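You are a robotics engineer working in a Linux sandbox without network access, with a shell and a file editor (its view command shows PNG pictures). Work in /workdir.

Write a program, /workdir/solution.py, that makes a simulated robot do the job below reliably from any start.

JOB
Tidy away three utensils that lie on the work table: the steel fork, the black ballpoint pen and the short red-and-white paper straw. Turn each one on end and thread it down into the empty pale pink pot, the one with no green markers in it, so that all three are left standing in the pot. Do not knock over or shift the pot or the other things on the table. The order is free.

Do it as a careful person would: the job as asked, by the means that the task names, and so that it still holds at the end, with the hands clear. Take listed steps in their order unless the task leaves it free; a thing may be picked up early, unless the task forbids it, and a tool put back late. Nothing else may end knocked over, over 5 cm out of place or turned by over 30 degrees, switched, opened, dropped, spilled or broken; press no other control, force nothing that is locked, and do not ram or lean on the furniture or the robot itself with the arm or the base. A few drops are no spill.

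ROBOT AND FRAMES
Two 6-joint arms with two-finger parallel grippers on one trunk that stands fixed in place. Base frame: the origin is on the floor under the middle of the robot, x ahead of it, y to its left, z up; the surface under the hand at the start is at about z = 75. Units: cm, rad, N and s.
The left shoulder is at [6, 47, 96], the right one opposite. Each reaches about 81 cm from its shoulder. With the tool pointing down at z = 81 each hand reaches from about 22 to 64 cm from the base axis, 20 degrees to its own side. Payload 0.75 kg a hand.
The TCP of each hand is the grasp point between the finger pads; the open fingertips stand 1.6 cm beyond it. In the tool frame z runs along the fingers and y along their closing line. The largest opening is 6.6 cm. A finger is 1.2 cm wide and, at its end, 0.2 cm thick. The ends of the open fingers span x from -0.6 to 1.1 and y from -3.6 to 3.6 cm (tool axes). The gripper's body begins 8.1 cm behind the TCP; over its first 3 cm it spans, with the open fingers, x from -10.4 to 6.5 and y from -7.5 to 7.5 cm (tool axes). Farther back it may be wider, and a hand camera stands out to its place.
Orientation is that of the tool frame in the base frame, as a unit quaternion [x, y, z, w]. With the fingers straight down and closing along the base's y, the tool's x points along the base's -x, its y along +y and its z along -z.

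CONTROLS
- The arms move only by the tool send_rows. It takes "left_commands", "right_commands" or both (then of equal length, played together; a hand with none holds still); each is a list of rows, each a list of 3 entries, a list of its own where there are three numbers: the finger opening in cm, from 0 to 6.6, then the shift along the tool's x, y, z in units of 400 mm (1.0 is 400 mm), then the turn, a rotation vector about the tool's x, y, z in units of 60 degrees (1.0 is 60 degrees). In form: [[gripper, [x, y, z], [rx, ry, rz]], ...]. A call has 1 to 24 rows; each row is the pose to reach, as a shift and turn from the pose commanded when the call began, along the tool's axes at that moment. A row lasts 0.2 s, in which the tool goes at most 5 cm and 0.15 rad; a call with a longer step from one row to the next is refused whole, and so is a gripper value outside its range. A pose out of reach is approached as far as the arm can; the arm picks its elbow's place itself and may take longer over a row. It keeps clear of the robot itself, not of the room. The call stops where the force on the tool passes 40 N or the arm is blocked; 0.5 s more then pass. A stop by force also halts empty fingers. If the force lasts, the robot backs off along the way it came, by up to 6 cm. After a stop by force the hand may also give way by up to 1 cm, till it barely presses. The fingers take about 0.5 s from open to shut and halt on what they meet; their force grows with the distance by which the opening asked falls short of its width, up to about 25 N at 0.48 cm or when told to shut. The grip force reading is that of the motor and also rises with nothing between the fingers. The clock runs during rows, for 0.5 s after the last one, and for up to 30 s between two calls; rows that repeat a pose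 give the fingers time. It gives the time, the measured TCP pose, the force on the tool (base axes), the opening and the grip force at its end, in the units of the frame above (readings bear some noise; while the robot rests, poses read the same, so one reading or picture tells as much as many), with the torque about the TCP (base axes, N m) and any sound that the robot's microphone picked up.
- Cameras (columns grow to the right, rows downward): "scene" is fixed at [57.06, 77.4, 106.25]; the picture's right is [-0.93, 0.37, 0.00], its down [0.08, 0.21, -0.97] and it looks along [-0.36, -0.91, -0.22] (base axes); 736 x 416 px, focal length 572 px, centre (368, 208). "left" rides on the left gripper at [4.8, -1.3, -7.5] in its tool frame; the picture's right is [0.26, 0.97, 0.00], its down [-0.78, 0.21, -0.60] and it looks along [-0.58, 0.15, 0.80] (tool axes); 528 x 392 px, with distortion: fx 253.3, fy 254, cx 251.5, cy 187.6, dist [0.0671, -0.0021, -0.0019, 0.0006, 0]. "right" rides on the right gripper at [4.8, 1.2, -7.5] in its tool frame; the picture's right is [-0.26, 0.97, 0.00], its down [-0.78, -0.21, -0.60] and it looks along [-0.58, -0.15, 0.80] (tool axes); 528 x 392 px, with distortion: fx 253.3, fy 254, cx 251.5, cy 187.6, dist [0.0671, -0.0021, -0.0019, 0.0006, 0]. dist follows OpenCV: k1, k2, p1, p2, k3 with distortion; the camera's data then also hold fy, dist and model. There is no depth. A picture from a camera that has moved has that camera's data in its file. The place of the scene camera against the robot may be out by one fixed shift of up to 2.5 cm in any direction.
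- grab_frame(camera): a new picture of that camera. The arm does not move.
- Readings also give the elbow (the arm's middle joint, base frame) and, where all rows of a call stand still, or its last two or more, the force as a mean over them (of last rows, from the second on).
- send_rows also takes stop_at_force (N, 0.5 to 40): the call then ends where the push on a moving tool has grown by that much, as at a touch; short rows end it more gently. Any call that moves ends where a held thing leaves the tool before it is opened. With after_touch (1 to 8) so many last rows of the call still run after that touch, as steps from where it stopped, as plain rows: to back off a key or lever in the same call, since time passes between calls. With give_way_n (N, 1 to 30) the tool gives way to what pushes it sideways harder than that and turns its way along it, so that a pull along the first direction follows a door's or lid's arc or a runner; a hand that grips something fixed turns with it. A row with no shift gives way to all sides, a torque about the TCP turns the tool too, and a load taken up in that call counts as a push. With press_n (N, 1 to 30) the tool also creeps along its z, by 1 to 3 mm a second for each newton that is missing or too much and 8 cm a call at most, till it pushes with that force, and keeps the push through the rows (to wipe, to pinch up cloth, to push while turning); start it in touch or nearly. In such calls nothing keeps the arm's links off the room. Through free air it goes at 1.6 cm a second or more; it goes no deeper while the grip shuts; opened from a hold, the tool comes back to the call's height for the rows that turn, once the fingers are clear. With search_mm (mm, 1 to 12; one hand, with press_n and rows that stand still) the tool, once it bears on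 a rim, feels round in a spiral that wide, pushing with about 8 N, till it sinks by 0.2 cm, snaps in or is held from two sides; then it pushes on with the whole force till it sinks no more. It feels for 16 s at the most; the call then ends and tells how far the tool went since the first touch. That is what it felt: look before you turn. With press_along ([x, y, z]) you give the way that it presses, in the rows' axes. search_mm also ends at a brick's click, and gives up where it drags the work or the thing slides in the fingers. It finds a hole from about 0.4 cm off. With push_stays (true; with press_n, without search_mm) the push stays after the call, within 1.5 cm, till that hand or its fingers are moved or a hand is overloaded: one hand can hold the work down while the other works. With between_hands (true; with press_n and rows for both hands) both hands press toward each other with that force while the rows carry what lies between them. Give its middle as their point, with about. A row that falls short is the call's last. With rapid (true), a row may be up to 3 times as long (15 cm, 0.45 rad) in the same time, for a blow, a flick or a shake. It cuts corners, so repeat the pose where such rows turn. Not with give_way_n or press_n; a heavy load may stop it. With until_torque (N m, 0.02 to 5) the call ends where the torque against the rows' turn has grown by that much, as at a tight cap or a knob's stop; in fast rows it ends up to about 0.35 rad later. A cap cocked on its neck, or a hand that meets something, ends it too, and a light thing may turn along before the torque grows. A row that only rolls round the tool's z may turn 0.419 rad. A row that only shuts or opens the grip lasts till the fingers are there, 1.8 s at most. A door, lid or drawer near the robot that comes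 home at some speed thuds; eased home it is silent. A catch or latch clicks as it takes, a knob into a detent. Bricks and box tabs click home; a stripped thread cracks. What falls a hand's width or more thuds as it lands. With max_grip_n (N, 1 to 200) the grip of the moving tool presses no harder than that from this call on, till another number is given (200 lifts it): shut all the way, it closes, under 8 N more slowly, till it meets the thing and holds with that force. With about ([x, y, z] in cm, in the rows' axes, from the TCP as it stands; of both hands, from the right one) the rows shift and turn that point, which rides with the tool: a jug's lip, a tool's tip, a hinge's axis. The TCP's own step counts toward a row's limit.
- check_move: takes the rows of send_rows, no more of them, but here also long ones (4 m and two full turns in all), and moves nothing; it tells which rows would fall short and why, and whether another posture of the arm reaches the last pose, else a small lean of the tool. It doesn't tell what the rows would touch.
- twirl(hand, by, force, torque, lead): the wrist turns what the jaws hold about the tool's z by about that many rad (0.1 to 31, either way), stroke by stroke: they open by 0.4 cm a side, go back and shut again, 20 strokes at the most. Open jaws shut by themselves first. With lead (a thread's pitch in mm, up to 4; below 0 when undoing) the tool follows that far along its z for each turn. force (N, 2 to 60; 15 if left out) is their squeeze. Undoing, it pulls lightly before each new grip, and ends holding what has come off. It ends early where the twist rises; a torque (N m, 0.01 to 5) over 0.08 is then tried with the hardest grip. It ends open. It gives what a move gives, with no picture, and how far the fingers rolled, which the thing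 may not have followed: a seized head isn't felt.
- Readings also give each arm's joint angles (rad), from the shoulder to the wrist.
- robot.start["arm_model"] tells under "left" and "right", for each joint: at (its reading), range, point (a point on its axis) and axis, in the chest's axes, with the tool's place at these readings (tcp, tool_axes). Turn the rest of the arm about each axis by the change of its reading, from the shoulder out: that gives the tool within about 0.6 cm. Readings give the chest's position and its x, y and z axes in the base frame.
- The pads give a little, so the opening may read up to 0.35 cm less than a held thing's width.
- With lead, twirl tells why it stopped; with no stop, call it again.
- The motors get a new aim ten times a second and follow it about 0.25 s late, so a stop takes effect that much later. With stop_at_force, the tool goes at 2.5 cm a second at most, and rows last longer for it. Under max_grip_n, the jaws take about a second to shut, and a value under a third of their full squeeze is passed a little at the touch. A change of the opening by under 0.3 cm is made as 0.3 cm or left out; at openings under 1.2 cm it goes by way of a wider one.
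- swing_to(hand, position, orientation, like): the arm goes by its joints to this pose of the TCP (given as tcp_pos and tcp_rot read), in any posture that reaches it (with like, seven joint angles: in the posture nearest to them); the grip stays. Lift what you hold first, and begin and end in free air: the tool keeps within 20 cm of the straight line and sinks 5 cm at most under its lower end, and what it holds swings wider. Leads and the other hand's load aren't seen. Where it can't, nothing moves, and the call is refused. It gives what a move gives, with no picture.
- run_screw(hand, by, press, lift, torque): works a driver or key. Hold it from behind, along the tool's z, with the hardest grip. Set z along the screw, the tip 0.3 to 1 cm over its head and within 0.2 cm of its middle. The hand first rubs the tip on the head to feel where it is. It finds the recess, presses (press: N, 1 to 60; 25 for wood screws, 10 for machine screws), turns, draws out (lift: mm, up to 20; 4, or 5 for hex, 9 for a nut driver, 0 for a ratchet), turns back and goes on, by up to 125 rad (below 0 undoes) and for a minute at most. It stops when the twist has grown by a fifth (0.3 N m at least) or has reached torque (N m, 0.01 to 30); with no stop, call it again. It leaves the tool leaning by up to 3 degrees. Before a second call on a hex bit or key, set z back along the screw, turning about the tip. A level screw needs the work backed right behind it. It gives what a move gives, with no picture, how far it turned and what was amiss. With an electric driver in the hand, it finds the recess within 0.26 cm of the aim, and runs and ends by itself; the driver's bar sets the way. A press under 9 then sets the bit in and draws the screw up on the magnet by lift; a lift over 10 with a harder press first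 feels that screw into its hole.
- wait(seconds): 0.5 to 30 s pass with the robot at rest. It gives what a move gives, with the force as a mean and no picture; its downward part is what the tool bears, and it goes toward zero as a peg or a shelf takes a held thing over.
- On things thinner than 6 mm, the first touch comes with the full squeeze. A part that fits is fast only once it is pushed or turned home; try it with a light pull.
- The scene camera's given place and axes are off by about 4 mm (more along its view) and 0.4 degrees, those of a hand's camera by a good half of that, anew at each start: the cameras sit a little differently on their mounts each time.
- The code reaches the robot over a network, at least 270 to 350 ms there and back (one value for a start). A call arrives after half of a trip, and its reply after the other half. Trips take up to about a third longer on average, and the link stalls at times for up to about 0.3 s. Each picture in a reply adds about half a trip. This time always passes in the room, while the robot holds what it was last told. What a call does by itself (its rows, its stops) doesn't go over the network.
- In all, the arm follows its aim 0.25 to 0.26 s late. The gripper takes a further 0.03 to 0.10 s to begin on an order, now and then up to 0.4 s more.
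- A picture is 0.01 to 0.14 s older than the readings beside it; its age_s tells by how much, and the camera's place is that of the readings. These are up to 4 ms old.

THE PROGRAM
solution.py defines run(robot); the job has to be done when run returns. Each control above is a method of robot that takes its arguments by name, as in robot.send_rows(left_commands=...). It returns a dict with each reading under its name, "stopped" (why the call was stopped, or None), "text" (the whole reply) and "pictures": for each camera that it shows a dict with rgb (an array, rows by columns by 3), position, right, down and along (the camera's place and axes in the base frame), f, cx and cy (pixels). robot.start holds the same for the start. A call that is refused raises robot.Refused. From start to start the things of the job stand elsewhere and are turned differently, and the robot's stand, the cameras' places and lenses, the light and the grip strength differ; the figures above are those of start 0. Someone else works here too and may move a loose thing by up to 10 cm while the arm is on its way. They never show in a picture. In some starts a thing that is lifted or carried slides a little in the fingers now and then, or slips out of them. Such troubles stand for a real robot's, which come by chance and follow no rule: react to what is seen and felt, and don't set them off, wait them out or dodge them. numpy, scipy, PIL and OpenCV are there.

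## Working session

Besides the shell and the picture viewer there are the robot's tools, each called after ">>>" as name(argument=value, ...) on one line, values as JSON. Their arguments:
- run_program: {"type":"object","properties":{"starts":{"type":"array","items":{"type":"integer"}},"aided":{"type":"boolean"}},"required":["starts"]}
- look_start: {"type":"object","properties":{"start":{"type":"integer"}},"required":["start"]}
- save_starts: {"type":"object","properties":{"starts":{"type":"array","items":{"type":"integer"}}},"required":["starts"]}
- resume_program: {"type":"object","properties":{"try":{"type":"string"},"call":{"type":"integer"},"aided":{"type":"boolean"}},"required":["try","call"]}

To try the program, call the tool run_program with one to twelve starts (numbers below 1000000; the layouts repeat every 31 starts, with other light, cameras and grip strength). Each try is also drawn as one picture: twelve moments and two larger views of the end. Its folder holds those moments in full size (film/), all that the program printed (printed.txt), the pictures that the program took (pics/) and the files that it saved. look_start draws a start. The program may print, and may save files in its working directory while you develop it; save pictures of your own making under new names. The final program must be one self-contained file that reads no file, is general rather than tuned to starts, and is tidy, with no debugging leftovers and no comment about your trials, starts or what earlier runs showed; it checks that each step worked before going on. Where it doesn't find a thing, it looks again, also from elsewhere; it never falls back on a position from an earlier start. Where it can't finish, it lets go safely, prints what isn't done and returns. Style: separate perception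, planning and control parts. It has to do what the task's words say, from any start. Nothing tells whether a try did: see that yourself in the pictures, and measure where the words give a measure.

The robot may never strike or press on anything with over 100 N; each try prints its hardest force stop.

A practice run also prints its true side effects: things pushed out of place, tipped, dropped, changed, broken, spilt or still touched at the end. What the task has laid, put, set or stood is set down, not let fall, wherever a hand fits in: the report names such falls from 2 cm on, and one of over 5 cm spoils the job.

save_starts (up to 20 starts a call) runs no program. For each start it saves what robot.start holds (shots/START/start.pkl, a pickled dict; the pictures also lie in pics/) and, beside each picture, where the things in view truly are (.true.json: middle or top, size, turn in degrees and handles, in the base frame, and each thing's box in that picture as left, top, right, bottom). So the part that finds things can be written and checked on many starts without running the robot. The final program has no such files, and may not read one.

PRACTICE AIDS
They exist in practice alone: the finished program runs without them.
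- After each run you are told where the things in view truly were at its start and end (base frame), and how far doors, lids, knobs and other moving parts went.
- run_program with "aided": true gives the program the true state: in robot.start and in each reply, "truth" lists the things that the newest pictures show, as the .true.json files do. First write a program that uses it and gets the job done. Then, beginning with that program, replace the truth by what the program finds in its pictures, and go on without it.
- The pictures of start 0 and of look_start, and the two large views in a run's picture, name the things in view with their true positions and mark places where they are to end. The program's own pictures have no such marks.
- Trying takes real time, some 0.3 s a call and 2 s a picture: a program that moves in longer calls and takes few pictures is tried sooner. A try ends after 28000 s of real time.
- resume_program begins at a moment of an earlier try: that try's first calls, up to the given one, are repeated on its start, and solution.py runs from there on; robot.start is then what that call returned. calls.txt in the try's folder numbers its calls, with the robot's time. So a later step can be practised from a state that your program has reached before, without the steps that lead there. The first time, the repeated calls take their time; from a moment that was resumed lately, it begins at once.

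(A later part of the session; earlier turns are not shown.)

```bash
cd /workdir; cat src/e_control.py src/f_job.py
```

```text
# ============================================================================
# Control
# ============================================================================

class Setback(Exception):
    """A step did not work out; the job may try again."""


class Hand:
    """Moves one arm to true poses, allowing for its reading errors and joint friction."""

    def __init__(self, robot, side, table):
        self.robot, self.side, self.table = robot, side, table
        self.arm = table.arms[side]
        self.opening = OPEN
        self.cargo = None           # the utensil it holds, in the tool frame
        self.source = None          # the pose at which it took that
        self.slipped = False        # whether that has left the fingers
        self.offset = np.zeros(3)   # true place as last seen, less that reckoned from the joints
        self._read(robot.start)
        self.aim = self.read_pose   # commanded pose, in the readings' terms

    def _read(self, reply):
        side = self.side
        self.q = np.array(reply[side + "_joint angles"])[Kinematics.JOINTS]
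        self.gap = reply[side + "_finger_gap"]
        self.read_pose = Pose(np.array(reply[side + "_tcp_pos"]),
                              Rotation.from_quat(reply[side + "_tcp_rot"]).as_matrix())

    @property
    def pose(self):
        return self.table.true_pose(self.side, self.q).shifted(self.offset)

    def joints_for(self, pose):
        return self.table.readings(self.side, pose.shifted(-self.offset))

    def picture(self, search=None):
        """A new view; with a search radius it is also tied into the table map."""
        view = self.table.view(self.robot.grab_frame(camera=self.side)["pictures"][self.side], self.side, self.gap)
        if search:
            self.table.add(view, search)
        self.offset = view.tool.p - self.table.true_pose(self.side, self.q).p
        return view

    def synchronise(self):
        """Make the commanded pose known by swinging to the pose that is read. Needs free air."""
        self.aim = self.read_pose
        try:
            self._read(self.robot.swing_to(hand=self.side, position=self.aim.p.tolist(),
                                           orientation=Rotation.from_matrix(self.aim.R).as_quat().tolist(),
                                           like=np.insert(self.q, 2, 0.0).tolist()))
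        except self.robot.Refused:
            pass

    def _send(self, poses, **options):
        """Play commanded poses as rows."""
        for first in range(0, len(poses), 24):
            batch = poses[first:first + 24]
            rows = [[self.opening, (self.aim.local(pose.p) / 40).tolist(),
                     (rotvec(self.aim.R.T @ pose.R) / rad(60)).tolist()] for pose in batch]
            try:
                reply = self.robot.send_rows(**{self.side + "_commands": rows}, **options)
            except self.robot.Refused as refusal:
                raise Setback(f"a move of the {self.side} arm was refused: {refusal}")
            self._read(reply)
            self.aim = self.read_pose if reply["stopped"] else batch[-1]
            if reply["stopped"]:
                self.slipped = self.slipped or "left the tool" in reply["stopped"]
                raise Setback(f"the {self.side} arm was stopped: {reply['stopped']}")

    def _lags(self, q):
        """How far the command is ahead of a joint that moves down, and up, its range."""
        elbow, wrist, tool = self.arm.links(q)
        out = heading(self.arm.sense * q[0])
        upper, hand = (elbow - self.arm.shoulder) @ out, (tool.p - wrist) @ out
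        return (1e-3 * np.array([-2.3, -25 - 0.9 * upper - 0.3 * hand, -17, -2.1, -4.5, -3]),
                1e-3 * np.array([2.9, 4.5 - 0.3 * (upper + hand), 0.5 - 0.25 * hand, 4.3, 3.8, 3.9]))

    def _rows(self, path, step):
        """Commanded poses along a dense joint path, each joint led by its friction."""
        lead = self.arm.joints(self.aim) - self.q
        poses, last = [], self.aim
        for k, (before, q) in enumerate(zip(path, path[1:]), 1):
            lead = np.clip(lead + 10 * (q - before), *self._lags(q))
            pose = self.arm.pose(np.clip(q + lead, self.arm.low, self.arm.high))
            distance, angle = last.apart(pose)
            share = max(distance / step, angle / min(0.06 * step, 0.15))
            if share >= 0.85 or k == len(path) - 1:
                count = max(1, math.ceil(max(distance / 4.8, angle / 0.147, share / 1.3)))
                poses += [last.toward(pose, (n + 1) / count) for n in range(count)]
                last = pose
        return poses

    def follow(self, stops, step=3.5, rest=1):
        """Go through joint readings, straight in joint space between them."""
        path = [self.q]
        for stop in stops:
            count = max(1, math.ceil(np.abs(stop - path[-1]).max() / 0.005))
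            path += list(np.linspace(path[-1], stop, count + 1)[1:])
        poses = self._rows(path, step)
        self._send(poses + poses[-1:] * rest)

    def line(self, *goals, step=1.5):
        """Go straight from one true pose to the next."""
        stops, begin = [], self.pose
        for goal in goals:
            distance, angle = begin.apart(goal)
            count = max(1, math.ceil(max(distance / 1.0, angle / 0.05)))
            stops += [self.joints_for(begin.toward(goal, (k + 1) / count)) for k in range(count)]
            begin = goal
        self.follow(stops, step)

    def trim(self, goal, point=FINGERTIP, tolerance=0.2, tries=2):
        """Work off what is left of a tool point's way to where a true pose puts it."""
        for _ in range(tries):
            if np.linalg.norm(self.pose.apply(point) - goal.apply(point)) < tolerance:
                break
            miss = self.joints_for(goal) - self.q
            command = self.arm.joints(self.aim)
            low, high = self._lags(self.q)
            slack = np.where(miss > 0, np.maximum(high - command + self.q, 0), np.minimum(low - command + self.q, 0))
            self.nudge(self.arm.pose(command + miss + 0.85 * slack * (np.abs(miss) > 0.0025)))

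    def nudge(self, aim, step=0.8):
        """Move the commanded pose itself."""
        distance, angle = self.aim.apart(aim)
        count = max(1, math.ceil(max(distance / step, angle / 0.1)))
        self._send([self.aim.toward(aim, (k + 1) / count) for k in range(count)] + [aim])

    def touch_down(self, goal, hover):
        """Rest the fingertips on the surface, or a hair over it; tells whether they got down to the goal."""
        tip = lowest_tip(goal.R)
        self._feel(goal, tip)
        surface = self.read_pose.apply(tip)[2]
        self._ease(tip, 0.1 * hover)
        if hover and self.read_pose.apply(tip)[2] > surface + 0.22:
            return self.touch_down(goal, hover=False)
        return (self.pose.apply(tip) - goal.apply(tip))[2] < 0.8

    def _feel(self, goal, tip, step=0.15):
        """Go down in small steps until the tip stays put for longer than friction alone explains."""
        self.line(goal.shifted(2 * UP), goal.shifted(0.6 * UP), step=0.6)
        stalls = 0
        while stalls < 3 and (self.pose.apply(tip) - goal.apply(tip))[2] > -0.8:
            before = self.read_pose.apply(tip)[2]
            self.nudge(self.aim.shifted(-step * UP))
            stalls = 0 if before - self.read_pose.apply(tip)[2] > 0.35 * step else stalls + 1

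    def _ease(self, tip, rise):
        """Stop pressing, by leaving the joints to their friction, and raise the tip with the wrist."""
        low, high = self._lags(self.q)
        inset = 0.15 * (high - low)
        lead = np.clip(self.arm.joints(self.aim) - self.q, low + inset, high - inset)
        heights = [self.arm.pose(self.q + change).apply(tip)[2] for change in 1e-3 * np.eye(7, 6, -1)]
        slopes = (np.array(heights[1:]) - heights[0]) / 1e-3 * [0, 0, 0, 1, 1, 0]
        turn = rise * slopes / max(slopes @ slopes, 25.0)
        lead = np.where(np.abs(turn) > 0.001, np.where(turn > 0, high, low), lead)
        self.nudge(self.arm.pose(self.q + turn + lead), step=3.0)

    def clasp(self, cargo, source):
        """Shut the fingers on a utensil; tells whether they hold it, and opens them again if not."""
        self.cargo, self.source, self.slipped = cargo, source, False
        self.grip(0, rows=6, max_grip_n=cargo.kind.squeeze)
        if not self.holds():
            self.release(cargo.kind.opening)
        return self.cargo is not None

    def release(self, opening):
        """Open the fingers; gives the place of what they held."""
        rod, self.cargo = self.cargo.carried_by(self.pose), None
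        self.grip(opening, rows=5)
        return rod

    def holds(self):
        """Whether the finger gap is that of its utensil."""
        return self.cargo.kind.gaps[0] < self.gap < self.cargo.kind.gaps[1]

    def grip(self, opening, rows=3, **options):
        self.opening = float(opening)
        self._send([self.aim] * rows, **options)


# ============================================================================
# The job
# ============================================================================

TROUBLES = (Setback, ArithmeticError, ValueError, cv2.error)     # a fit on a bad picture may break down


class Job:
    ORDER = (STRAW, PEN, FORK)      # the shortest first, while the fingers still have room at the rim
    TRIES = 5
    PARK = (28, 50, 106, 0, 0)      # x, y, z, facing and lean in degrees, for the left hand
    SURVEY = ((32, 42, 104, 0, -15), (32, 22, 104, 0, -20), (32, 3, 103, 0, -10), (44, 8, 101, -20, 5),
              (46, 22, 100, -90, -10), (42, 30, 102, -170, -30), (44, 24, 100, 80, -15))
    SURVEY_SHIFTS = ((0, 0), (5, 7), (-3, -5))

    def __init__(self, robot):
        arms = {side: Kinematics(robot.start, side) for side in SIDES}
        self.table = TableMap(robot.start, arms)
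        self.hands = {side: Hand(robot, side, self.table) for side in SIDES}
        self.scene = Scene()
        self.planner = Planner(self.table, self.scene)
        self.out = set(SIDES)       # hands that are not parked
        self.leads = {}             # by kind: places that are worth a close look
        self.doubted = {}           # by kind: a place that looked empty from between the fingers
        self.laid = {}              # by kind: where a hand has just set it down
        self.origins = {}           # by kind: where it was first taken up
        self.stowed = set()         # kinds that have been seen standing in the pot
        self.first_views = []       # of the table as it was found
        self.sweeps = 0

    # ---- getting about ----

    @staticmethod
    def station(side, x, y, z, facing, lean):
        mirror = 1 if side == "left" else -1
        return Pose(np.array([x, mirror * y, z], float), tool_axes(mirror * rad(facing), rad(lean)))

    def park(self, side):
        if side in self.out:
            hand = self.hands[side]
            hand.follow(self.planner.route(side, hand.pose, self.station(side, *self.PARK)))
            self.out.discard(side)

    def go(self, side, goal, floor=None):
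        """Take one hand to a pose, with the other one parked."""
        for other in self.out - {side}:
            self.park(other)
        self.out.add(side)
        hand = self.hands[side]
        hand.follow(self.planner.route(side, hand.pose, goal, hand.cargo, floor), step=2.5 if hand.cargo else 3.5)

    # ---- looking ----

    def look_from(self, side, pose, search=0.9):
        self.hands[side].opening = OPEN
        self.go(side, pose)
        return self.hands[side].picture(search)

    def looks(self, point, side=None, facing=None, swings=(0, 70), **options):
        """Close views of a point, each from somewhere else; that hand and that direction first."""
        side = side or SIDES[int(point[1] < 0)]
        sides = sorted(SIDES, key=lambda other: other != side)
        for side, swing in itertools.product(sides, swings):
            angle = self.planner.outward(side, point) if facing is None else facing
            pose = self.planner.look(side, point, angle + rad(swing), **options)
            if pose is not None:
                yield self.look_from(side, pose)

    def survey(self):
        """Look the whole table over, each time from other places, and note what may be where."""
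        dx, dy = self.SURVEY_SHIFTS[self.sweeps % len(self.SURVEY_SHIFTS)]
        views = [self.look_from(side, self.station(side, x + dx, y + dy, *rest), 0.9 if self.sweeps else 5.0)
                 for side in SIDES for x, y, *rest in self.SURVEY]
        if not self.sweeps:
            self.table.rebuild()
            self.first_views = views
        self.sweeps += 1
        leads = {kind: [rod for _, rod in self.sight_lying(kind, views)[:4]]
                 for kind in self.ORDER if kind not in self.stowed}
        self.scene.lying = {kind: rods[0] for kind, rods in leads.items() if rods}
        if not any(self.sight_pot(view, centre) for _, centre in find_pot(views)
                   for view in itertools.islice(self.looks_into(centre), 2)):
            raise Setback("the empty pot was not found")
        self.scene.set_clutter(*find_clutter(views))
        self.leads = leads

    def sight_lying(self, kind, views, near=None):
        """Sightings of a utensil, less the look-alikes that were already there while it lay elsewhere."""
        origin = self.origins.get(kind)
        return [(fit, rod) for fit, rod in find_lying(kind, views, near)
                if origin is None or origin.distance(rod.middle) < 3
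                or refine_lying(rod, self.first_views)[0] < 0.55 * fit]

    def looks_into(self, centre, side=None, facing=None):
        """Views of a pot: one from straight above, the others aslant."""
        yield from itertools.islice(self.looks(centre, side, facing, tilts=(0, 15, 30, 45)), 1)
        yield from self.looks(centre, side, facing, swings=(60, -60), tilts=(20, 35, 5), distances=(26, 31))

    def sight_pot(self, view, near):
        """Bring the pot's place up to date if the view shows it."""
        sightings = find_pot([view], near)
        if not sightings or sightings[0][0] < SURE:
            return False
        self.scene.move_pot(sightings[0][1])
        return True

    def inspect_pot(self, kind, wanted=SURE, side=None, facing=None):
        """Look into the pot from several sides for a utensil and for those before it; tells if it stands there."""
        needed = {**dict.fromkeys(self.stowed, LIKELY), kind: wanted}
        sights, seen = [], {}
        for view in itertools.islice(self.looks_into(self.scene.pot, side, facing), 4):
            if self.sight_pot(view, self.scene.pot):
                sights.append((view, self.scene.pot))
                sightings = [find_standing(other, sights) for other in needed]
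                seen = {rod.kind: rod for fit, rod in sightings if fit > needed[rod.kind]}
                self.scene.standing.update(seen)
            if len(sights) > 1 and len(seen) == len(needed):
                break
        self.stowed = set(seen)
        return kind in seen

    def confirm(self, rod):
        """A plan to fetch the utensil that close looks show at or near a place; or None."""
        kind = rod.kind
        for _ in range(3):
            plan = self.planner.fetch(rod)
            side, facing = (plan[0].side, azimuth(-plan[0].pose.R[:, 0])) if plan else (None, None)
            spot = rod.middle - 0.15 * kind.length * heading(facing) if plan else rod.middle
            view = next(self.looks(spot, side, facing), None)
            sightings = self.sight_lying(kind, [view], rod.middle) if view else []
            laid = self.laid.pop(kind, None)
            if not sightings:
                return None
            fit, seen = sightings[0]
            if np.linalg.norm(seen.middle - rod.middle) < 2.5 and (fit > SURE or laid):
                self.scene.lying[kind] = seen if fit > SURE else laid
                return self.planner.fetch(self.scene.lying[kind])
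            rod = seen
        return None

    def locate(self, kind):
        """A plan to fetch the utensil from where it lies now; None if it turns out to stand in the pot."""
        if not self.leads.get(kind):
            self.survey()
        while self.leads[kind]:
            plan = self.confirm(self.leads[kind].pop(0))
            if plan:
                self.leads[kind] = [self.scene.lying[kind]]
                return plan
        self.scene.lying.pop(kind, None)
        if not self.inspect_pot(kind, LIKELY if kind in self.scene.standing else SURE):
            raise Setback("it was not found where a hand can take it")
        return None

    # ---- handling ----

    def take(self, grasp):
        hand, kind = self.hands[grasp.side], grasp.cargo.kind
        above = grasp.pose.shifted(2.2 * UP)
        hand.opening = kind.opening
        self.go(grasp.side, grasp.pose.shifted(4 * UP), floor=TABLE_Z + 6)
        hand.line(above, step=1.0)
        hand.trim(above)
        rod, doubted = self.scene.lying[kind], self.doubted.pop(kind, None)
        looked_twice = doubted is not None and np.linalg.norm(doubted.middle - rod.middle) < 1
        if not looked_twice and presence(rod, hand.picture()) < SURE:
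            self.doubted[kind] = rod
            raise Setback("it seems to have been moved")
        if not self.touch_down(hand, grasp.pose):
            raise Setback("the fingers came down on something")
        along = grasp.cargo.footward
        miss = grasp.pose.apply(FINGERTIP) - hand.pose.apply(FINGERTIP)
        if not hand.clasp(grasp.cargo.shifted(along * (miss @ grasp.pose.R @ along)), grasp.pose):
            raise Setback("the fingers missed it")
        self.origins.setdefault(kind, self.scene.lying.pop(kind))
        self.scene.standing.pop(kind, None)
        hand.line(*self.planner.lift(hand.pose, hand.cargo), step=1.0)
        self.check_grip(hand)

    def touch_down(self, hand, pose):
        """Over cards the fingertips stay just clear, so as not to drag them."""
        tips = pose.apply([FINGERTIP + (0, y, 0) for y in (-2, 0, 2)])
        return hand.touch_down(pose, hover=self.scene.covered(tips).any())

    @staticmethod
    def check_grip(hand):
        if not hand.holds():
            raise Setback("it is no longer between the fingers")

    def lay(self, hand, pose):
        """Set the utensil down flat on the table."""
        self.go(hand.side, pose.shifted(3 * UP), floor=TABLE_Z + 6)
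        hand.trim(pose.shifted(3 * UP))
        held = hand.holds()
        self.touch_down(hand, pose)
        rod = hand.release(hand.cargo.kind.opening).on_table()
        self.scene.lying[rod.kind], self.leads[rod.kind] = rod, [rod]
        if held:
            self.laid[rod.kind] = rod
        hand.line(hand.pose.shifted(4 * UP), step=1.0)

    def sight_from_standoff(self, hand):
        """Carry the utensil upright to the pot and look where that is now; tells whether it was seen."""
        side, expected = hand.side, self.scene.pot
        move = self.planner.insertion(side, hand.cargo)
        for shift in ((0, 0, 0), (0, 7, 0), (0, -7, 0), (7, 0, 0), (-7, 0, 0)) if move else ():
            standoff = self.planner.standoff(side, move.pose, hand.cargo, expected + shift)
            if self.planner.slack(side, standoff) > 0:
                self.go(side, standoff)
                self.check_grip(hand)
                if self.sight_pot(hand.picture(), expected):
                    return True
        return False

    def aim(self, hand):
        """The pose that threads the utensil into the pot, planned after a look at it."""
        for _ in range(3):
            expected = self.scene.pot
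            if not self.sight_from_standoff(hand):
                break
            move = self.planner.insertion(hand.side, hand.cargo)
            if move and np.linalg.norm(self.scene.pot - expected) < 2:
                return move.pose
        raise Setback("no way into the pot was found")

    def thread(self, hand):
        """Thread the utensil down into the pot, let go, and see that it stands."""
        pose = self.aim(hand)
        mouth = self.planner.hover(pose, hand.cargo, POT_RIM_Z + 1.0)
        hand.line(self.planner.hover(pose, hand.cargo).shifted(1.0 * UP), mouth)
        hand.trim(mouth, hand.cargo.foot, 0.3)
        self.check_grip(hand)
        hand.line(pose, step=1.0)
        rod = hand.release(self.planner.RELEASE)
        self.scene.standing[rod.kind] = rod
        self.leads[rod.kind] = []
        hand.line(hand.pose.shifted(-6 * pose.R[:, 2] + 2 * UP))
        if not self.inspect_pot(rod.kind, SURE, hand.side, azimuth(-pose.R[:, 0])):
            raise Setback("it is not seen standing in the pot")

    def stow(self, kind):
        """Put a utensil into the pot, or lay it where it is easier to take."""
        plan = self.locate(kind)
        if plan:
            grasp, set_down = plan
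            self.take(grasp)
            if set_down:
                self.lay(self.hands[grasp.side], set_down)
            else:
                self.thread(self.hands[grasp.side])

    def recover(self, hand, let_go):
        """Back away upward, and lay down what is still held where it came from."""
        if hand.cargo and (hand.slipped or let_go):
            rod = hand.release(self.planner.RELEASE)
            self.leads[rod.kind] = [rod.on_table()]
        hand.line(self.planner.clear_above(hand.side, hand.pose, hand.cargo))
        hand.synchronise()
        if hand.cargo:
            self.lay(hand, hand.source)

    def attempt(self, what, action, *arguments):
        """An action's result; or None after a setback, with the hands free and empty again."""
        try:
            return action(*arguments)
        except TROUBLES as trouble:
            print(f"{what}: {trouble}")
        for side in sorted(self.out):
            for last in (False, False, True):
                try:
                    self.recover(self.hands[side], let_go=last)
                    break
                except TROUBLES as trouble:
                    print(f"backing off: {trouble}")
        return None

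    def park_both(self):
        for hand in sorted(self.hands.values(), key=lambda hand: -abs(hand.pose.p[1])):
            self.park(hand.side)
        return True

    def run(self):
        for hand in self.hands.values():
            hand.synchronise()
        self.attempt("parking", self.park_both)
        for kind, _ in itertools.product(self.ORDER * 2, range(self.TRIES)):
            if kind not in self.stowed:
                self.attempt(kind.name, self.stow, kind)
        for _ in range(2):
            if self.attempt("parking", self.park_both):
                break
        missing = [kind.name for kind in self.ORDER if kind not in self.stowed]
        print(f"Not seen standing in the pot: {', '.join(missing)}." if missing else "All three stand in the pot.")


def run(robot):
    Job(robot).run()
```

```bash
cd /workdir; cat exp/dev.py exp/fork2.py build.sh lib/data.py lib/summ.py
```

```text
# ---- development harness ----
import pickle, time
np.set_printoptions(suppress=True, linewidth=200, precision=2)
LIMIT=[520]; LOG=[]; NOTES=open('notes.txt','w'); SPY=[None]
TRUE_NAMES={'straw':'paper straw','pen':'ballpoint pen','fork':'fork'}
def note(*a):
    print('%3d'%SPY[0].n,*a,file=NOTES,flush=True)
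class Spy:
    def __init__(s,robot): s.robot=robot; s.start=robot.start; s.Refused=robot.Refused; s.truth={}; s.when={}; s.n=0; SPY[0]=s; s.see(robot.start); s.last=None
    def see(s,r):
        for t in r.get('truth') or []:
            if True:
                old=s.truth.get(t['name'])
                s.truth[t['name']]=t; s.when[t['name']]=s.n
                if t['name'] not in ('fork','ballpoint pen','paper straw','pen pot','instruction card','record card','used glove','jigger'): continue
                if old and t['name'] not in TRUE_NAMES.values() and 'centre' in t and np.linalg.norm(np.subtract(old['centre'],t['centre']))>0.25: note('MOVED',t['name'],old['centre'],t['centre'])
                if old and t['name'] in TRUE_NAMES.values() and max(old['centre'][2],t['centre'][2])<77 and np.linalg.norm(np.subtract(old['centre'],t['centre']))>1.0: note('MOVED',t['name'],old['centre'],t['centre'],old.get('yaw'),t.get('yaw'))
    def __getattr__(s,name):
        def call(**kw):
            r=getattr(s.robot,name)(**kw); s.n+=1; s.see(r); s.last=r
            if name=='grab_frame':
                pic=dict(r['pictures'][kw['camera']])
                LOG.append(dict(n=s.n,cam=kw['camera'],pic=pic,truth=dict(s.truth),when=dict(s.when),gap=getattr(s,'gaps',{}).get(kw['camera'],6.6)))
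            elif 'left_finger_gap' in r: s.gaps={k:r[k+'_finger_gap'] for k in SIDES}
            if s.n>LIMIT[0]: raise SystemExit('too long')
            if r.get('stopped'): note(name,'STOPPED',r['stopped'])
            if r.get('sound') or 'sound' in r.get('text','').lower(): note(name,'SOUND',[l for l in r['text'].split('\n') if 'sound' in l.lower()])
            return r
        return call
def brief(t): return t and (t['centre'],t.get('yaw'),t.get('tilt'),t.get('foot_top_z'))
def held(hand,tag):
    s=SPY[0]; cargo=hand.cargo; name=TRUE_NAMES[cargo.kind.name]; t=s.truth.get(name)
    if LOG: LOG[-1].update(tag=tag,kind=cargo.kind.name,cargo=(cargo.foot,cargo.head))
    if t is None or s.when[name]<s.n: note('  ',tag,'gap',hand.gap); return
    rod=cargo.carried_by(hand.pose)
    note('  ',tag,'gap',hand.gap,'true-pred(tool)',hand.pose.R.T@(np.array(t['centre'])-rod.middle),'tilt',t.get('tilt'),'pred %.0f'%math.degrees(math.asin(-rod.footward[2])),'foot z',t['foot_top_z'][0],'pred %.1f'%rod.foot[2])
def wrap_method(cls,name):
    def deco(f):
        old=getattr(cls,name)
        setattr(cls,name,lambda self,*a,**k: f(old,self,*a,**k))
    return deco
@wrap_method(Hand,'picture')
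def _(old,self,search=None):
    v=old(self,search); LOG[-1].update(search=search,tool=(v.tool.p,v.tool.R),camera=(v.camera.p,v.camera.R),view=v if search else None)
    if self.cargo: held(self,'carry')
    return v
STEPS=[]
@wrap_method(Hand,'nudge')
def _(old,self,aim,**k):
    tip=lowest_tip(self.read_pose.R); a=self.read_pose.apply(tip); old(self,aim,**k); STEPS.append(self.read_pose.apply(tip)-a)
@wrap_method(Hand,'touch_down')
def _(old,self,goal,hover):
    STEPS.clear(); r=old(self,goal,hover); tip=lowest_tip(goal.R)
    note('  touch',np.array(STEPS)[:-1,2],'ease' if hover else 'back',STEPS[-1],'F',SPY[0].last[self.side+'_contact_force'],'miss',self.pose.apply(tip)-goal.apply(tip)); return r
@wrap_method(Hand,'grip')
def _(old,self,opening,**k):
    old(self,opening,**k)
    if opening==0: note('  closed',self.gap)
@wrap_method(Hand,'release')
def _(old,self,opening):
    if SPY[0].truth: self.picture()
    return old(self,opening)
@wrap_method(Job,'take')
def _(old,self,grasp):
    note('grasp',grasp.cargo.kind.name,grasp.side,'lean %.0f cost %.1f'%(math.degrees(math.asin(-grasp.pose.R[2,0])),grasp.cost)); old(self,grasp)
    if SPY[0].truth: self.hands[grasp.side].picture()
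@wrap_method(Job,'lay')
def _(old,self,hand,pose): note('lay',pose.p); old(self,hand,pose)
@wrap_method(Job,'aim')
def _(old,self,hand):
    pose=old(self,hand)
    note('  insert turn %.0f lean %.0f' % (math.degrees(azimuth(pose.R[:, 2])), math.degrees(math.acos(-pose.R[2, 2]))))
    return pose
_fl,_fs,_fp,_pr=find_lying,find_standing,find_pot,presence
def find_lying(kind,views,near=None):
    f=_fl(kind,views,near); t=SPY[0].truth.get(TRUE_NAMES[kind.name]); LOG[-1].update(tag='look',kind=kind.name)
    note('  lying',kind.name,np.array([x for x,_ in f[:3]]),f[0][1].middle[:2] if f else None,t and t['centre']); return f
def find_standing(kind,sights):
    f=_fs(kind,sights); LOG[-1].update(tag='inspect'); note('  standing',kind.name,'%.2f'%f[0],f[1].middle,brief(SPY[0].truth.get(TRUE_NAMES[kind.name]))); return f
def find_pot(views,near=None):
    f=_fp(views,near); t=SPY[0].truth.get('pen pot'); note('  pot',np.array([x for x,_ in f]),f[0][1][:2] if f else None,t and t['centre']); return f
def presence(rod,view):
    f=_pr(rod,view); LOG[-1].update(tag='above',kind=rod.kind.name); note('  presence %.2f'%f); return f
MAIN=[lambda robot: Job(robot).run()]
def run(robot):
    robot=Spy(robot)
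    try: MAIN[0](robot)
    finally:
        for e in LOG:
            v=e.pop('view',None)
            if v is not None: e.update(tool=(v.tool.p,v.tool.R),camera=(v.camera.p,v.camera.R))
        start={k:v for k,v in robot.start.items()}
        pickle.dump(LOG,open('log.pkl','wb')); pickle.dump(start,open('start.pkl','wb'))

import random
LIMIT[0]=700
RES=open('res.txt','w')
VARIANTS={'down':[(35,9,200),(35,10,200),(35,7.5,200),(15,9,200)],'up':[(35,9,200),(10,9,200),(10,9,10),(35,9,10),(25,13.5,200),(25,16,200)]}
def main(robot):
    job=Job(robot); P=job.planner; rng=random.Random(int(robot.start['right_tcp_pos'][0]*100))
    for hand in job.hands.values(): hand.synchronise()
    job.park_both()
    spot=np.array([40,-28,0.]); count={'down':rng.randrange(12),'up':rng.randrange(12)}
    def sample():
        if not job.locate(FORK): return
        rod=job.scene.lying[FORK]; face='up' if abs(SPY[0].truth['fork']['tilt'])>90 else 'down'
        count[face]+=1; lean,hold,squeeze=VARIANTS[face][count[face]%len(VARIANTS[face])]
        g=min((P.grasp(side,rod,rad(lean),skew,hold,back) for side in SIDES for skew in SKEWS[:3] for back in (False,)),key=lambda g:g.cost)
        if g.cost>30: g=P.fetch(rod)[0]; lean,hold,squeeze=-1,-1,200
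        hand=job.hands[g.side]; old=Hand.grip.__get__(hand); gaps=[]
        def grip(opening,**k):
            if 'max_grip_n' in k: k['max_grip_n']=squeeze
            old(opening,**k)
            if opening==0: gaps.append(hand.gap)
        hand.grip=grip; stage='take'
        def state():
            hand.picture(); t=SPY[0].truth['fork']; r=hand.cargo.carried_by(hand.pose)
            gaps.append((hand.gap,np.round(hand.pose.R.T@(np.array(t['centre'])-r.middle),1).tolist(),t['tilt'],round(math.degrees(math.asin(-r.footward[2])))))
        try:
            job.take(g); state()
            for k,tilt in enumerate((70,0,70)):
                stage='carry%d'%k
                axes=tool_axes(P.outward(g.side,spot)+(math.pi if tilt else rng.uniform(-1,1)+math.pi/2*(1 if g.side=='right' else -1)),rad(lean-tilt if lean>0 else -30))
                job.go(g.side,Pose(spot+UP*(TABLE_Z+(10 if not tilt else 5))-axes@hand.cargo.foot,axes),floor=TABLE_Z+6); state(); job.check_grip(hand)
            stage='ok'
            r=hand.release(4); r=Rod.lying(FORK,r.middle,0); job.leads[FORK]=[r]; hand.line(hand.pose.shifted(4*UP))
        finally:
            del hand.grip; print(face,lean,hold,squeeze,stage,*gaps,file=RES,flush=True)
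            for e in LOG: e.pop('pic',None)
    for _ in range(11): job.attempt('sample',sample)
MAIN[0]=main
#!/bin/sh
cd /workdir; cat src/a_head.py src/b_map.py src/c_find.py src/d_plan.py src/e_control.py src/f_job.py $* > solution.py; python -c "import solution"; rm -f notes.txt; wc -l solution.py
import pickle,glob,os,sys,time
for f in ('a_head','b_map'): exec(open(f'/workdir/src/{f}.py').read())
if os.path.exists('/workdir/src/c_find.py'): exec(open('/workdir/src/c_find.py').read())
import warnings; warnings.simplefilter('ignore')
np.set_printoptions(suppress=True,precision=2,linewidth=170)
TN={'straw':'paper straw','pen':'ballpoint pen','fork':'fork'}
def load(run):
    log=pickle.load(open(run+'/log.pkl','rb')); out=[]
    for i,e in enumerate(log):
        if 'camera' not in e: continue
        v=View(e['pic'],e['cam'],e['gap']); v.camera=Pose(*e['camera']); v.tool=Pose(*e['tool'])
        v.mask_fingers(v.tool.inverse().then(v.camera)); v.e=e; v.i=i; out.append(v)
    return out
def true_rod(v,k):
    t=v.e['truth'].get(TN[k.name])
    if t is None: return None
    c=np.array(t['centre'],float); u=heading(rad(t['yaw'])); c[2]=t['foot_top_z'][0]+k.rise(0)
    return Rod(k,c+u*k.length/2,c-u*k.length/2)
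def strip(v,rod,half=2.5,cell=0.05,z=None,extra=2):
    u=heading(azimuth(rod.footward)); n=np.cross(UP,u); L=rod.kind.length/2+extra
    a,b=np.meshgrid(np.arange(-L,L,cell),np.arange(-half,half,cell))
    P=rod.middle+a[...,None]*u+b[...,None]*n
    if z is not None: P[...,2]=z
    return np.uint8(np.nan_to_num(v.sample(v.rgb,P)))
def save(name,ims,cols,scale=1):
    h=max(i.shape[0] for i in ims); w=max(i.shape[1] for i in ims)
    ims=[np.pad(i if i.ndim==3 else np.dstack([i]*3),((0,h-i.shape[0]+2),(0,w-i.shape[1]+2),(0,0))) for i in ims]
    while len(ims)%cols: ims.append(np.zeros_like(ims[0]))
    im=np.vstack([np.hstack(ims[k:k+cols]) for k in range(0,len(ims),cols)])
    cv2.imwrite('/workdir/v/'+name,cv2.resize(np.uint8(im[...,::-1]),None,fx=scale,fy=scale,interpolation=cv2.INTER_AREA))
RUNS=sorted(glob.glob('/workdir/runs/00[89]_*'))
import json
def start_truth(s):
    th={}
    for c in ['scene','left','right']:
        for t in json.load(open(f'/workdir/shots/{s%31}/pics/000_{c}.true.json'))['things']: th.setdefault(t['name'],t)
    return th
def talls(th):
    f=th['fork']; R=rot_z(rad(f['yaw']))[:2,:2]
    return {n:(R@(np.array(c)-[45.1,-8.5])+f['centre'][:2],r,h) for n,c,r,h in (('jigger',(67.3,-5.2),2.0,83.5),('glass',(74.1,24.6),4.25,91.4),('spray',(67.5,-29.4),1.6,85.6))}
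def inspects(name='inspect'):
    out=[]
    for run,d,pot,inside in pickle.load(open(f'/workdir/keep/{name}.pkl','rb')):
        v=View.__new__(View); v.__dict__.update(d)
        for k in ('camera','tool','reported'): setattr(v,k,Pose(*d[k]))
        v.run,v.pot,v.inside=run,pot,inside; out.append(v)
    return out
def crop(v,c,half=90):
    p=np.int32(v.pixels(c)); return np.pad(v.rgb,((half,half),(half,half),(0,0)))[p[1]:p[1]+2*half,p[0]:p[0]+2*half]
import sys,glob,re,os
for d in sorted(glob.glob('/workdir/runs/%s_*'%sys.argv[1]),key=lambda d:int(d.split('start')[1])):
    n=int(d.split('start')[1]); print('==',os.path.basename(d),'layout',n%31,'|',' / '.join(l.strip() for l in open(d+'/printed.txt')))
    if not os.path.exists(d+'/notes.txt'): continue
    L=open(d+'/notes.txt').read().split('\n'); out=[]
    for l in L:
        if 'grasp' in l: out.append('\n   '+re.sub(r'\s+',' ',l))
        elif 'presence' in l: out.append('p'+l.split()[-1])
        elif 'touch' in l: out.append('z'+re.findall(r'[-\d.]+',l.split('miss')[1])[2])
        elif 'closed' in l: out.append('g'+l.split()[-1])
        elif 'carry' in l and 'tilt' in l:
            m=re.search(r'tilt (\S+) pred (\S+) foot z (\S+) pred (\S+)',l); out.append('t%s/%s'%(m[1],m[2])+('(%+.1f)'%(float(m[3])-float(m[4]))))
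        elif 'insert' in l: out.append('ins'+l.split()[-1])
        elif re.match(r'\s*\d+\s+pot ',l): out.append('P'+(re.findall(r'\[([\d.]*)',l)[0] or '-'))
        elif 'standing' in l: out.append('S'+l.split()[2][0]+l.split()[3])
        elif re.match(r'\s*\d+\s+lying',l): out.append('L'+l.split()[2][0]+(re.findall(r'\[([\d.]*)',l)[0] or '-'))
        elif 'MOVED' in l or 'STOPPED' in l or 'SOUND' in l or ' lay ' in l: out.append('<<'+re.sub(r'\s+',' ',l)+'>>')
    print('  ',' '.join(out))
```

```bash
cd /workdir; cat runs/019_start71/notes.txt | cut -c1-200 | head -120; cat runs/019_start71/printed.txt
```

```text
 35   lying straw [0.74 0.74] [62.91 12.35] [62.3, 12.1, 75.6]
 35   lying pen [0.93 0.9  0.68] [38.64 20.33] [38.1, 20.0, 75.4]
 35   lying fork [0.66 0.42 0.42] [45.67 -8.11] [45.1, -8.5, 75.8]
 35   pot [1.   0.55 0.52] [29.32  3.38] [28.7, 3.3, 79.4]
 38   pot [0.99 0.35] [29.31  3.36] [28.7, 3.3, 79.4]
 41   lying fork [0.87 0.51 0.46] [45.7  -8.18] [45.1, -8.5, 75.8]
 41 grasp fork right lean 35 cost 1.1
 44   presence 0.81
 56   touch [-0.14 -0.18 -0.11 -0.15 -0.07 -0.14 -0.14 -0.02  0.    0.  ] ease [0.06 0.04 0.03] F [-6.2, -9.0, 3.2] miss [ 0.14  0.44 -0.26]
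 57   closed 0.91
 59    carry gap 0.91 true-pred(tool) [ 0.48 -0.25 -0.31] tilt 4 pred 4 foot z 77.9 pred 78.1
 60    carry gap 0.91 true-pred(tool) [ 0.48 -0.25 -0.29] tilt 4 pred 4 foot z 77.9 pred 78.1
 63    carry gap 0.9 true-pred(tool) [-0.52  0.02 -0.27] tilt 71 pred 74 foot z 79.7 pred 79.9
 65    carry gap 0.06 true-pred(tool) [-0.08  0.58  1.04] tilt 94 pred 5 foot z 82.6 pred 84.8
 67    carry gap 0.03 true-pred(tool) [-0.17 -0.11  0.32] tilt 89 pred 74 foot z 79.1 pred 79.8
 68    carry gap 0.03 true-pred(tool) [-0.15 -0.11  0.32] tilt 89 pred 74 foot z 79.1 pred 79.8
 72   lying fork [0.79 0.57] [ 50.74 -24.48] [50.1, -24.5, 75.3]
 76   lying fork [0.92 0.53] [ 50.97 -24.18] [50.1, -24.5, 75.3]
 76 grasp fork right lean 10 cost 3.7
 81   presence 0.93
 90   touch [-0.13 -0.11 -0.26 -0.09 -0.   -0.01  0.  ] back [0.   0.01 0.  ] F [3.1, 1.8, 6.8] miss [-0.15  0.03 -0.26]
 91   closed 0.69
 92 send_rows STOPPED stopped in row 1 (right hand): the held thing left the tool; the commanded pose is now the measured one
 93    carry gap 0.0 true-pred(tool) [-1.03  0.02  0.86] tilt 175 pred 5 foot z 73.7 pred 75.2
 98   lying fork [0.93 0.51 0.36] [ 51.08 -24.38] [50.2, -24.7, 75.3]
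 98 grasp fork right lean 25 cost 5.6
103   presence 0.88
111   touch [-0.1  -0.16 -0.18  0.    0.   -0.01] back [0.09 0.05 0.06] F [-25.9, -13.6, 4.9] miss [-0.09 -0.08 -0.24]
112   closed 0.58
113 send_rows STOPPED stopped in row 4 (right hand): the held thing left the tool; the commanded pose is now the measured one
114    carry gap 0.0 true-pred(tool) [-1.06  0.36  2.46] tilt 175 pred 5 foot z 73.7 pred 76.3
119   lying fork [0.92 0.5  0.36] [ 50.57 -25.23] [49.7, -25.6, 75.3]
119 grasp fork right lean 25 cost 5.2
122   presence 0.89
131   touch [-0.12 -0.07 -0.18 -0.08  0.   -0.01 -0.  ] back [-0.01  0.    0.  ] F [-11.1, -5.5, 7.2] miss [-0.22 -0.06 -0.26]
132   closed 0.7
133 MOVED fork [49.7, -25.7, 75.3] [48.9, -26.3, 75.3] -146.0 -144.0
133 send_rows STOPPED stopped in row 4 (right hand): the held thing left the tool; the commanded pose is now the measured one
134    carry gap 0.0 true-pred(tool) [-1.26  0.06  2.54] tilt 175 pred 5 foot z 73.7 pred 76.3
139   lying fork [0.92 0.5  0.42] [ 49.81 -26.02] [48.9, -26.3, 75.3]
139 grasp fork right lean 30 cost 3.7
144   presence 0.86
154   touch [-0.28 -0.03 -0.17 -0.14 -0.1  -0.05  0.    0.  ] back [0.11 0.07 0.01] F [-27.4, -14.8, 5.6] miss [ 0.24  0.29 -0.27]
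155   closed 0.61
157    carry gap 0.61 true-pred(tool) [-1.05 -0.01  1.05] tilt 175 pred 5 foot z 76.6 pred 77.7
158    carry gap 0.61 true-pred(tool) [-1.05 -0.02  1.07] tilt 175 pred 5 foot z 76.6 pred 77.7
160 send_rows STOPPED stopped in row 24 (right hand): the held thing left the tool; the commanded pose is now the measured one
161    carry gap 0.0 true-pred(tool) [-3.12  3.76 16.88] tilt 175 pred 61 foot z 73.7 pred 84.1
166   lying fork [0.96 0.48] [ 50.06 -25.7 ] [49.4, -25.8, 75.3]
168   lying fork [0.93 0.49] [ 50.33 -25.63] [49.4, -25.8, 75.3]
168 grasp fork right lean 30 cost 6.4
173   presence 0.99
182   touch [-0.05 -0.16 -0.13 -0.12  0.   -0.01  0.  ] back [0.1  0.05 0.02] F [-28.6, -12.1, 5.5] miss [ 0.17  0.05 -0.17]
183   closed 0.61
185    carry gap 0.61 true-pred(tool) [-1.22  0.28  1.14] tilt 174 pred 6 foot z 76.6 pred 77.8
186    carry gap 0.61 true-pred(tool) [-1.21  0.28  1.14] tilt 174 pred 6 foot z 76.6 pred 77.8
187 send_rows STOPPED stopped in row 10 (right hand): the held thing left the tool; the commanded pose is now the measured one
188    carry gap 0.0 true-pred(tool) [-2.49 -3.07 14.68] tilt 175 pred 63 foot z 73.7 pred 81.0
193   lying fork [0.93 0.52 0.41] [ 47.78 -20.19] [47.0, -20.1, 75.3]
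197   lying fork [0.95 0.5 ] [ 47.8  -19.83] [47.0, -20.1, 75.3]
197 grasp fork right lean 10 cost 3.2
202   presence 0.93
211   touch [-0.13 -0.29 -0.05 -0.11 -0.01 -0.   -0.  ] back [-0.01  0.01  0.  ] F [-13.8, -8.8, 3.9] miss [-0.24 -0.   -0.15]
212   closed 0.67
213 send_rows STOPPED stopped in row 1 (right hand): the held thing left the tool; the commanded pose is now the measured one
214    carry gap 0.0 true-pred(tool) [-0.72 -0.2   0.83] tilt 175 pred 5 foot z 73.7 pred 75.2
219   lying fork [0.95 0.54] [ 47.81 -19.73] [46.9, -20.0, 75.3]
219 grasp fork right lean 10 cost 2.2
222   presence 0.93
232   touch [-0.16 -0.15 -0.09 -0.17 -0.09  0.    0.    0.  ] back [-0.01  0.   -0.01] F [12.9, 8.4, 8.8] miss [-0.08 -0.05 -0.29]
233 send_rows STOPPED stopped in row 2 (right hand): the held thing left the tool; the commanded pose is now the measured one
234    carry gap 0.0 true-pred(tool) [-0.89 -0.08  0.84] tilt 175 pred 5 foot z 73.7 pred 75.2
239   lying fork [0.93 0.53 0.42] [ 47.75 -19.63] [46.9, -19.9, 75.3]
239 grasp fork right lean 25 cost 5.7
244   presence 0.90
253   touch [-0.14 -0.11 -0.4  -0.07 -0.01  0.   -0.  ] back [ 0. -0.  0.] F [-16.2, -10.5, 6.7] miss [ 0.04 -0.01 -0.23]
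254   closed 0.61
256    carry gap 0.61 true-pred(tool) [-1.47 -0.1   1.18] tilt 175 pred 5 foot z 76.8 pred 78.0
257    carry gap 0.61 true-pred(tool) [-1.38 -0.12  1.06] tilt 175 pred 5 foot z 76.8 pred 78.0
261    carry gap 0.61 true-pred(tool) [-1.35  0.12  0.44] tilt 121 pred 59 foot z 78.7 pred 80.1
263    carry gap 0.61 true-pred(tool) [-0.33  0.9   1.12] tilt 123 pred 60 foot z 83.7 pred 85.0
265    carry gap 0.59 true-pred(tool) [-1.36  0.17  0.48] tilt 123 pred 59 foot z 78.6 pred 80.0
266    carry gap 0.59 true-pred(tool) [-1.35  0.16  0.47] tilt 123 pred 59 foot z 78.6 pred 80.0
270   lying fork [0.93 0.52] [ 45.88 -25.66] [45.0, -25.8, 75.3]
270 grasp fork right lean 25 cost 3.9
275   presence 0.60
279   lying fork [0.92 0.48] [ 45.94 -25.61] [45.0, -25.8, 75.3]
279 grasp fork right lean 35 cost 4.5
293   touch [-0.15 -0.15 -0.19 -0.08 -0.11 -0.01  0.    0.  ] back [0.05 0.03 0.  ] F [-20.8, -8.3, 5.2] miss [ 0.26  0.15 -0.24]
294   closed 0.66
296    carry gap 0.66 true-pred(tool) [-0.6   0.26  0.85] tilt 175 pred 5 foot z 76.5 pred 77.6
297    carry gap 0.66 true-pred(tool) [-0.58  0.26  0.85] tilt 175 pred 5 foot z 76.6 pred 77.7
298 send_rows STOPPED stopped in row 13 (right hand): the held thing left the tool; the commanded pose is now the measured one
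299    carry gap 0.0 true-pred(tool) [ 0.79  1.11 15.63] tilt 0 pred 69 foot z 75.0 pred 80.4
sample: the right arm was stopped: stopped in row 1 (right hand): the held thing left the tool; the commanded pose is now the measured one
sample: the right arm was stopped: stopped in row 4 (right hand): the held thing left the tool; the commanded pose is now the measured one
sample: the right arm was stopped: stopped in row 4 (right hand): the held thing left the tool; the commanded pose is now the measured one
sample: the right arm was stopped: stopped in row 24 (right hand): the held thing left the tool; the commanded pose is now the measured one
sample: the right arm was stopped: stopped in row 10 (right hand): the held thing left the tool; the commanded pose is now the measured one
sample: the right arm was stopped: stopped in row 1 (right hand): the held thing left the tool; the commanded pose is now the measured one
sample: the right arm was stopped: stopped in row 2 (right hand): the held thing left the tool; the commanded pose is now the measured one
sample: it seems to have been moved
sample: the right arm was stopped: stopped in row 13 (right hand): the held thing left the tool; the commanded pose is now the measured one
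```

```bash
cd /workdir; ls runs/019_start75 runs/019_start75/pics | head -40; cat runs/019_start75/notes.txt | cut -c1-200 | head -50; ls runs/019_start75/film
```

```text
runs/019_start75:
calls.txt
film
film.png
log.pkl
notes.txt
pics
printed.txt
res.txt
solution.py
start.pkl

runs/019_start75/pics:
000_left.json
000_left.png
000_right.json
000_right.png
000_scene.json
000_scene.png
007_left.json
007_left.png
009_left.json
009_left.png
012_left.json
012_left.png
015_left.json
015_left.png
017_left.json
017_left.png
020_left.json
020_left.png
024_left.json
024_left.png
028_right.json
028_right.png
030_right.json
030_right.png
033_right.json
033_right.png
036_right.json
 35   lying straw [0.93 0.93] [57.1  15.03] [56.3, 15.0, 75.6]
 35   lying pen [1.   1.   0.52] [39.6  36.12] [39.0, 36.0, 75.4]
 35   lying fork [0.76 0.48 0.45] [45.82 -3.66] [45.1, -3.5, 75.8]
 35   pot [1.   0.51 0.5 ] [28.46  6.63] [27.7, 6.7, 79.4]
 38   pot [1.] [28.55  6.63] [27.7, 6.7, 79.4]
 41   lying fork [0.85 0.59 0.46] [45.78 -3.47] [45.1, -3.5, 75.8]
 41 grasp fork right lean 15 cost 0.3
 44   presence 0.79
 53   touch [-0.03 -0.14 -0.25 -0.2  -0.05 -0.    0.  ] back [-0.01 -0.01  0.01] F [-2.4, -1.4, 5.9] miss [-0.17 -0.07 -0.43]
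 54 MOVED record card [54.8, 1.4, 75.1] [54.8, 1.7, 75.1]
 54   closed 0.76
 56    carry gap 0.76 true-pred(tool) [ 0.54 -0.08 -0.43] tilt 0 pred 5 foot z 78.1 pred 77.8
 57    carry gap 0.76 true-pred(tool) [ 0.56 -0.1  -0.4 ] tilt 0 pred 5 foot z 78.1 pred 77.8
 60    carry gap 0.76 true-pred(tool) [-0.35 -0.32 -0.5 ] tilt 68 pred 74 foot z 80.4 pred 80.4
 63    carry gap 0.76 true-pred(tool) [-0.76  0.37  0.3 ] tilt 11 pred 5 foot z 83.1 pred 84.9
 66    carry gap 0.77 true-pred(tool) [-0.32 -0.35 -0.37] tilt 60 pred 74 foot z 80.8 pred 80.4
 67    carry gap 0.77 true-pred(tool) [-0.3  -0.35 -0.36] tilt 60 pred 74 foot z 80.8 pred 80.4
 71   lying fork [] None [46.3, -27.2, 76.1]
 75   pot [1.   0.39] [28.59  6.67] [27.7, 6.7, 79.4]
 75   standing fork 0.42 [26.08  8.32 84.18] ([46.3, -27.2, 76.1], -177.0, 80, [74.5, 77.7])
 77   pot [1.   0.37] [28.57  6.66] [27.7, 6.7, 79.4]
 77   standing fork 0.42 [25.67  6.62 83.94] ([46.3, -27.2, 76.1], -177.0, 80, [74.5, 77.7])
 79   pot [1.   0.39] [28.6   6.65] [27.7, 6.7, 79.4]
 79   standing fork 0.54 [25.69  6.75 83.98] ([46.3, -27.2, 76.1], -177.0, 80, [74.5, 77.7])
 82   pot [1.   0.39 0.35] [28.6   6.71] [27.7, 6.7, 79.4]
 82   standing fork 0.57 [25.69  6.81 83.98] ([46.3, -27.2, 76.1], -177.0, 80, [74.5, 77.7])
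116   lying straw [0.89 0.89] [57.25 15.05] [56.3, 15.0, 75.6]
116   lying pen [0.98 0.98 0.77] [39.84 36.17] [39.0, 36.0, 75.4]
116   lying fork [0.47 0.45] [48.08 25.1 ] [46.3, -27.2, 76.1]
116   pot [0.63 0.53 0.48] [28.66  6.72] [27.7, 6.7, 79.4]
119   pot [1.   0.39] [28.64  6.67] [27.7, 6.7, 79.4]
121   pot [1.   0.39] [28.65  6.67] [27.7, 6.7, 79.4]
121   standing fork 0.41 [26.15  8.32 84.18] ([46.3, -27.2, 76.1], -177.0, 80, [74.5, 77.7])
123   pot [1.   0.37] [28.63  6.64] [27.7, 6.7, 79.4]
123   standing fork 0.48 [25.72  7.02 84.06] ([46.3, -27.2, 76.1], -177.0, 80, [74.5, 77.7])
125   pot [1.   0.41] [28.65  6.65] [27.7, 6.7, 79.4]
125   standing fork 0.52 [25.74  6.89 84.02] ([46.3, -27.2, 76.1], -177.0, 80, [74.5, 77.7])
128   pot [0.99 0.38 0.36] [28.64  6.7 ] [27.7, 6.7, 79.4]
128   standing fork 0.55 [25.82  5.85 84.15] ([46.3, -27.2, 76.1], -177.0, 80, [74.5, 77.7])
162   lying straw [0.99 0.99] [57.26 14.99] [56.3, 15.0, 75.6]
162   lying pen [0.98 0.97 0.66] [39.67 36.1 ] [39.0, 36.0, 75.4]
162   lying fork [0.5  0.41 0.38] [47.41 28.55] [46.3, -27.2, 76.1]
162   pot [0.95 0.56 0.47] [28.52  6.55] [27.7, 6.7, 79.4]
165   pot [0.99 0.38] [28.62  6.6 ] [27.7, 6.7, 79.4]
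167   pot [0.99 0.38] [28.62  6.62] [27.7, 6.7, 79.4]
167   standing fork 0.39 [26.28  8.52 84.28] ([46.3, -27.2, 76.1], -177.0, 80, [74.5, 77.7])
169   pot [1.   0.37] [28.59  6.59] [27.7, 6.7, 79.4]
169   standing fork 0.46 [25.76  5.73 84.15] ([46.3, -27.2, 76.1], -177.0, 80, [74.5, 77.7])
171   pot [1.   0.41] [28.62  6.59] [27.7, 6.7, 79.4]
171   standing fork 0.56 [25.79  5.73 84.15] ([46.3, -27.2, 76.1], -177.0, 80, [74.5, 77.7])
00_0s.png
01_41s.png
02_91s.png
03_143s.png
04_211s.png
05_305s.png
06_427s.png
07_592s.png
08_774s.png
09_952s.png
10_1117s.png
11_1286s.png
```

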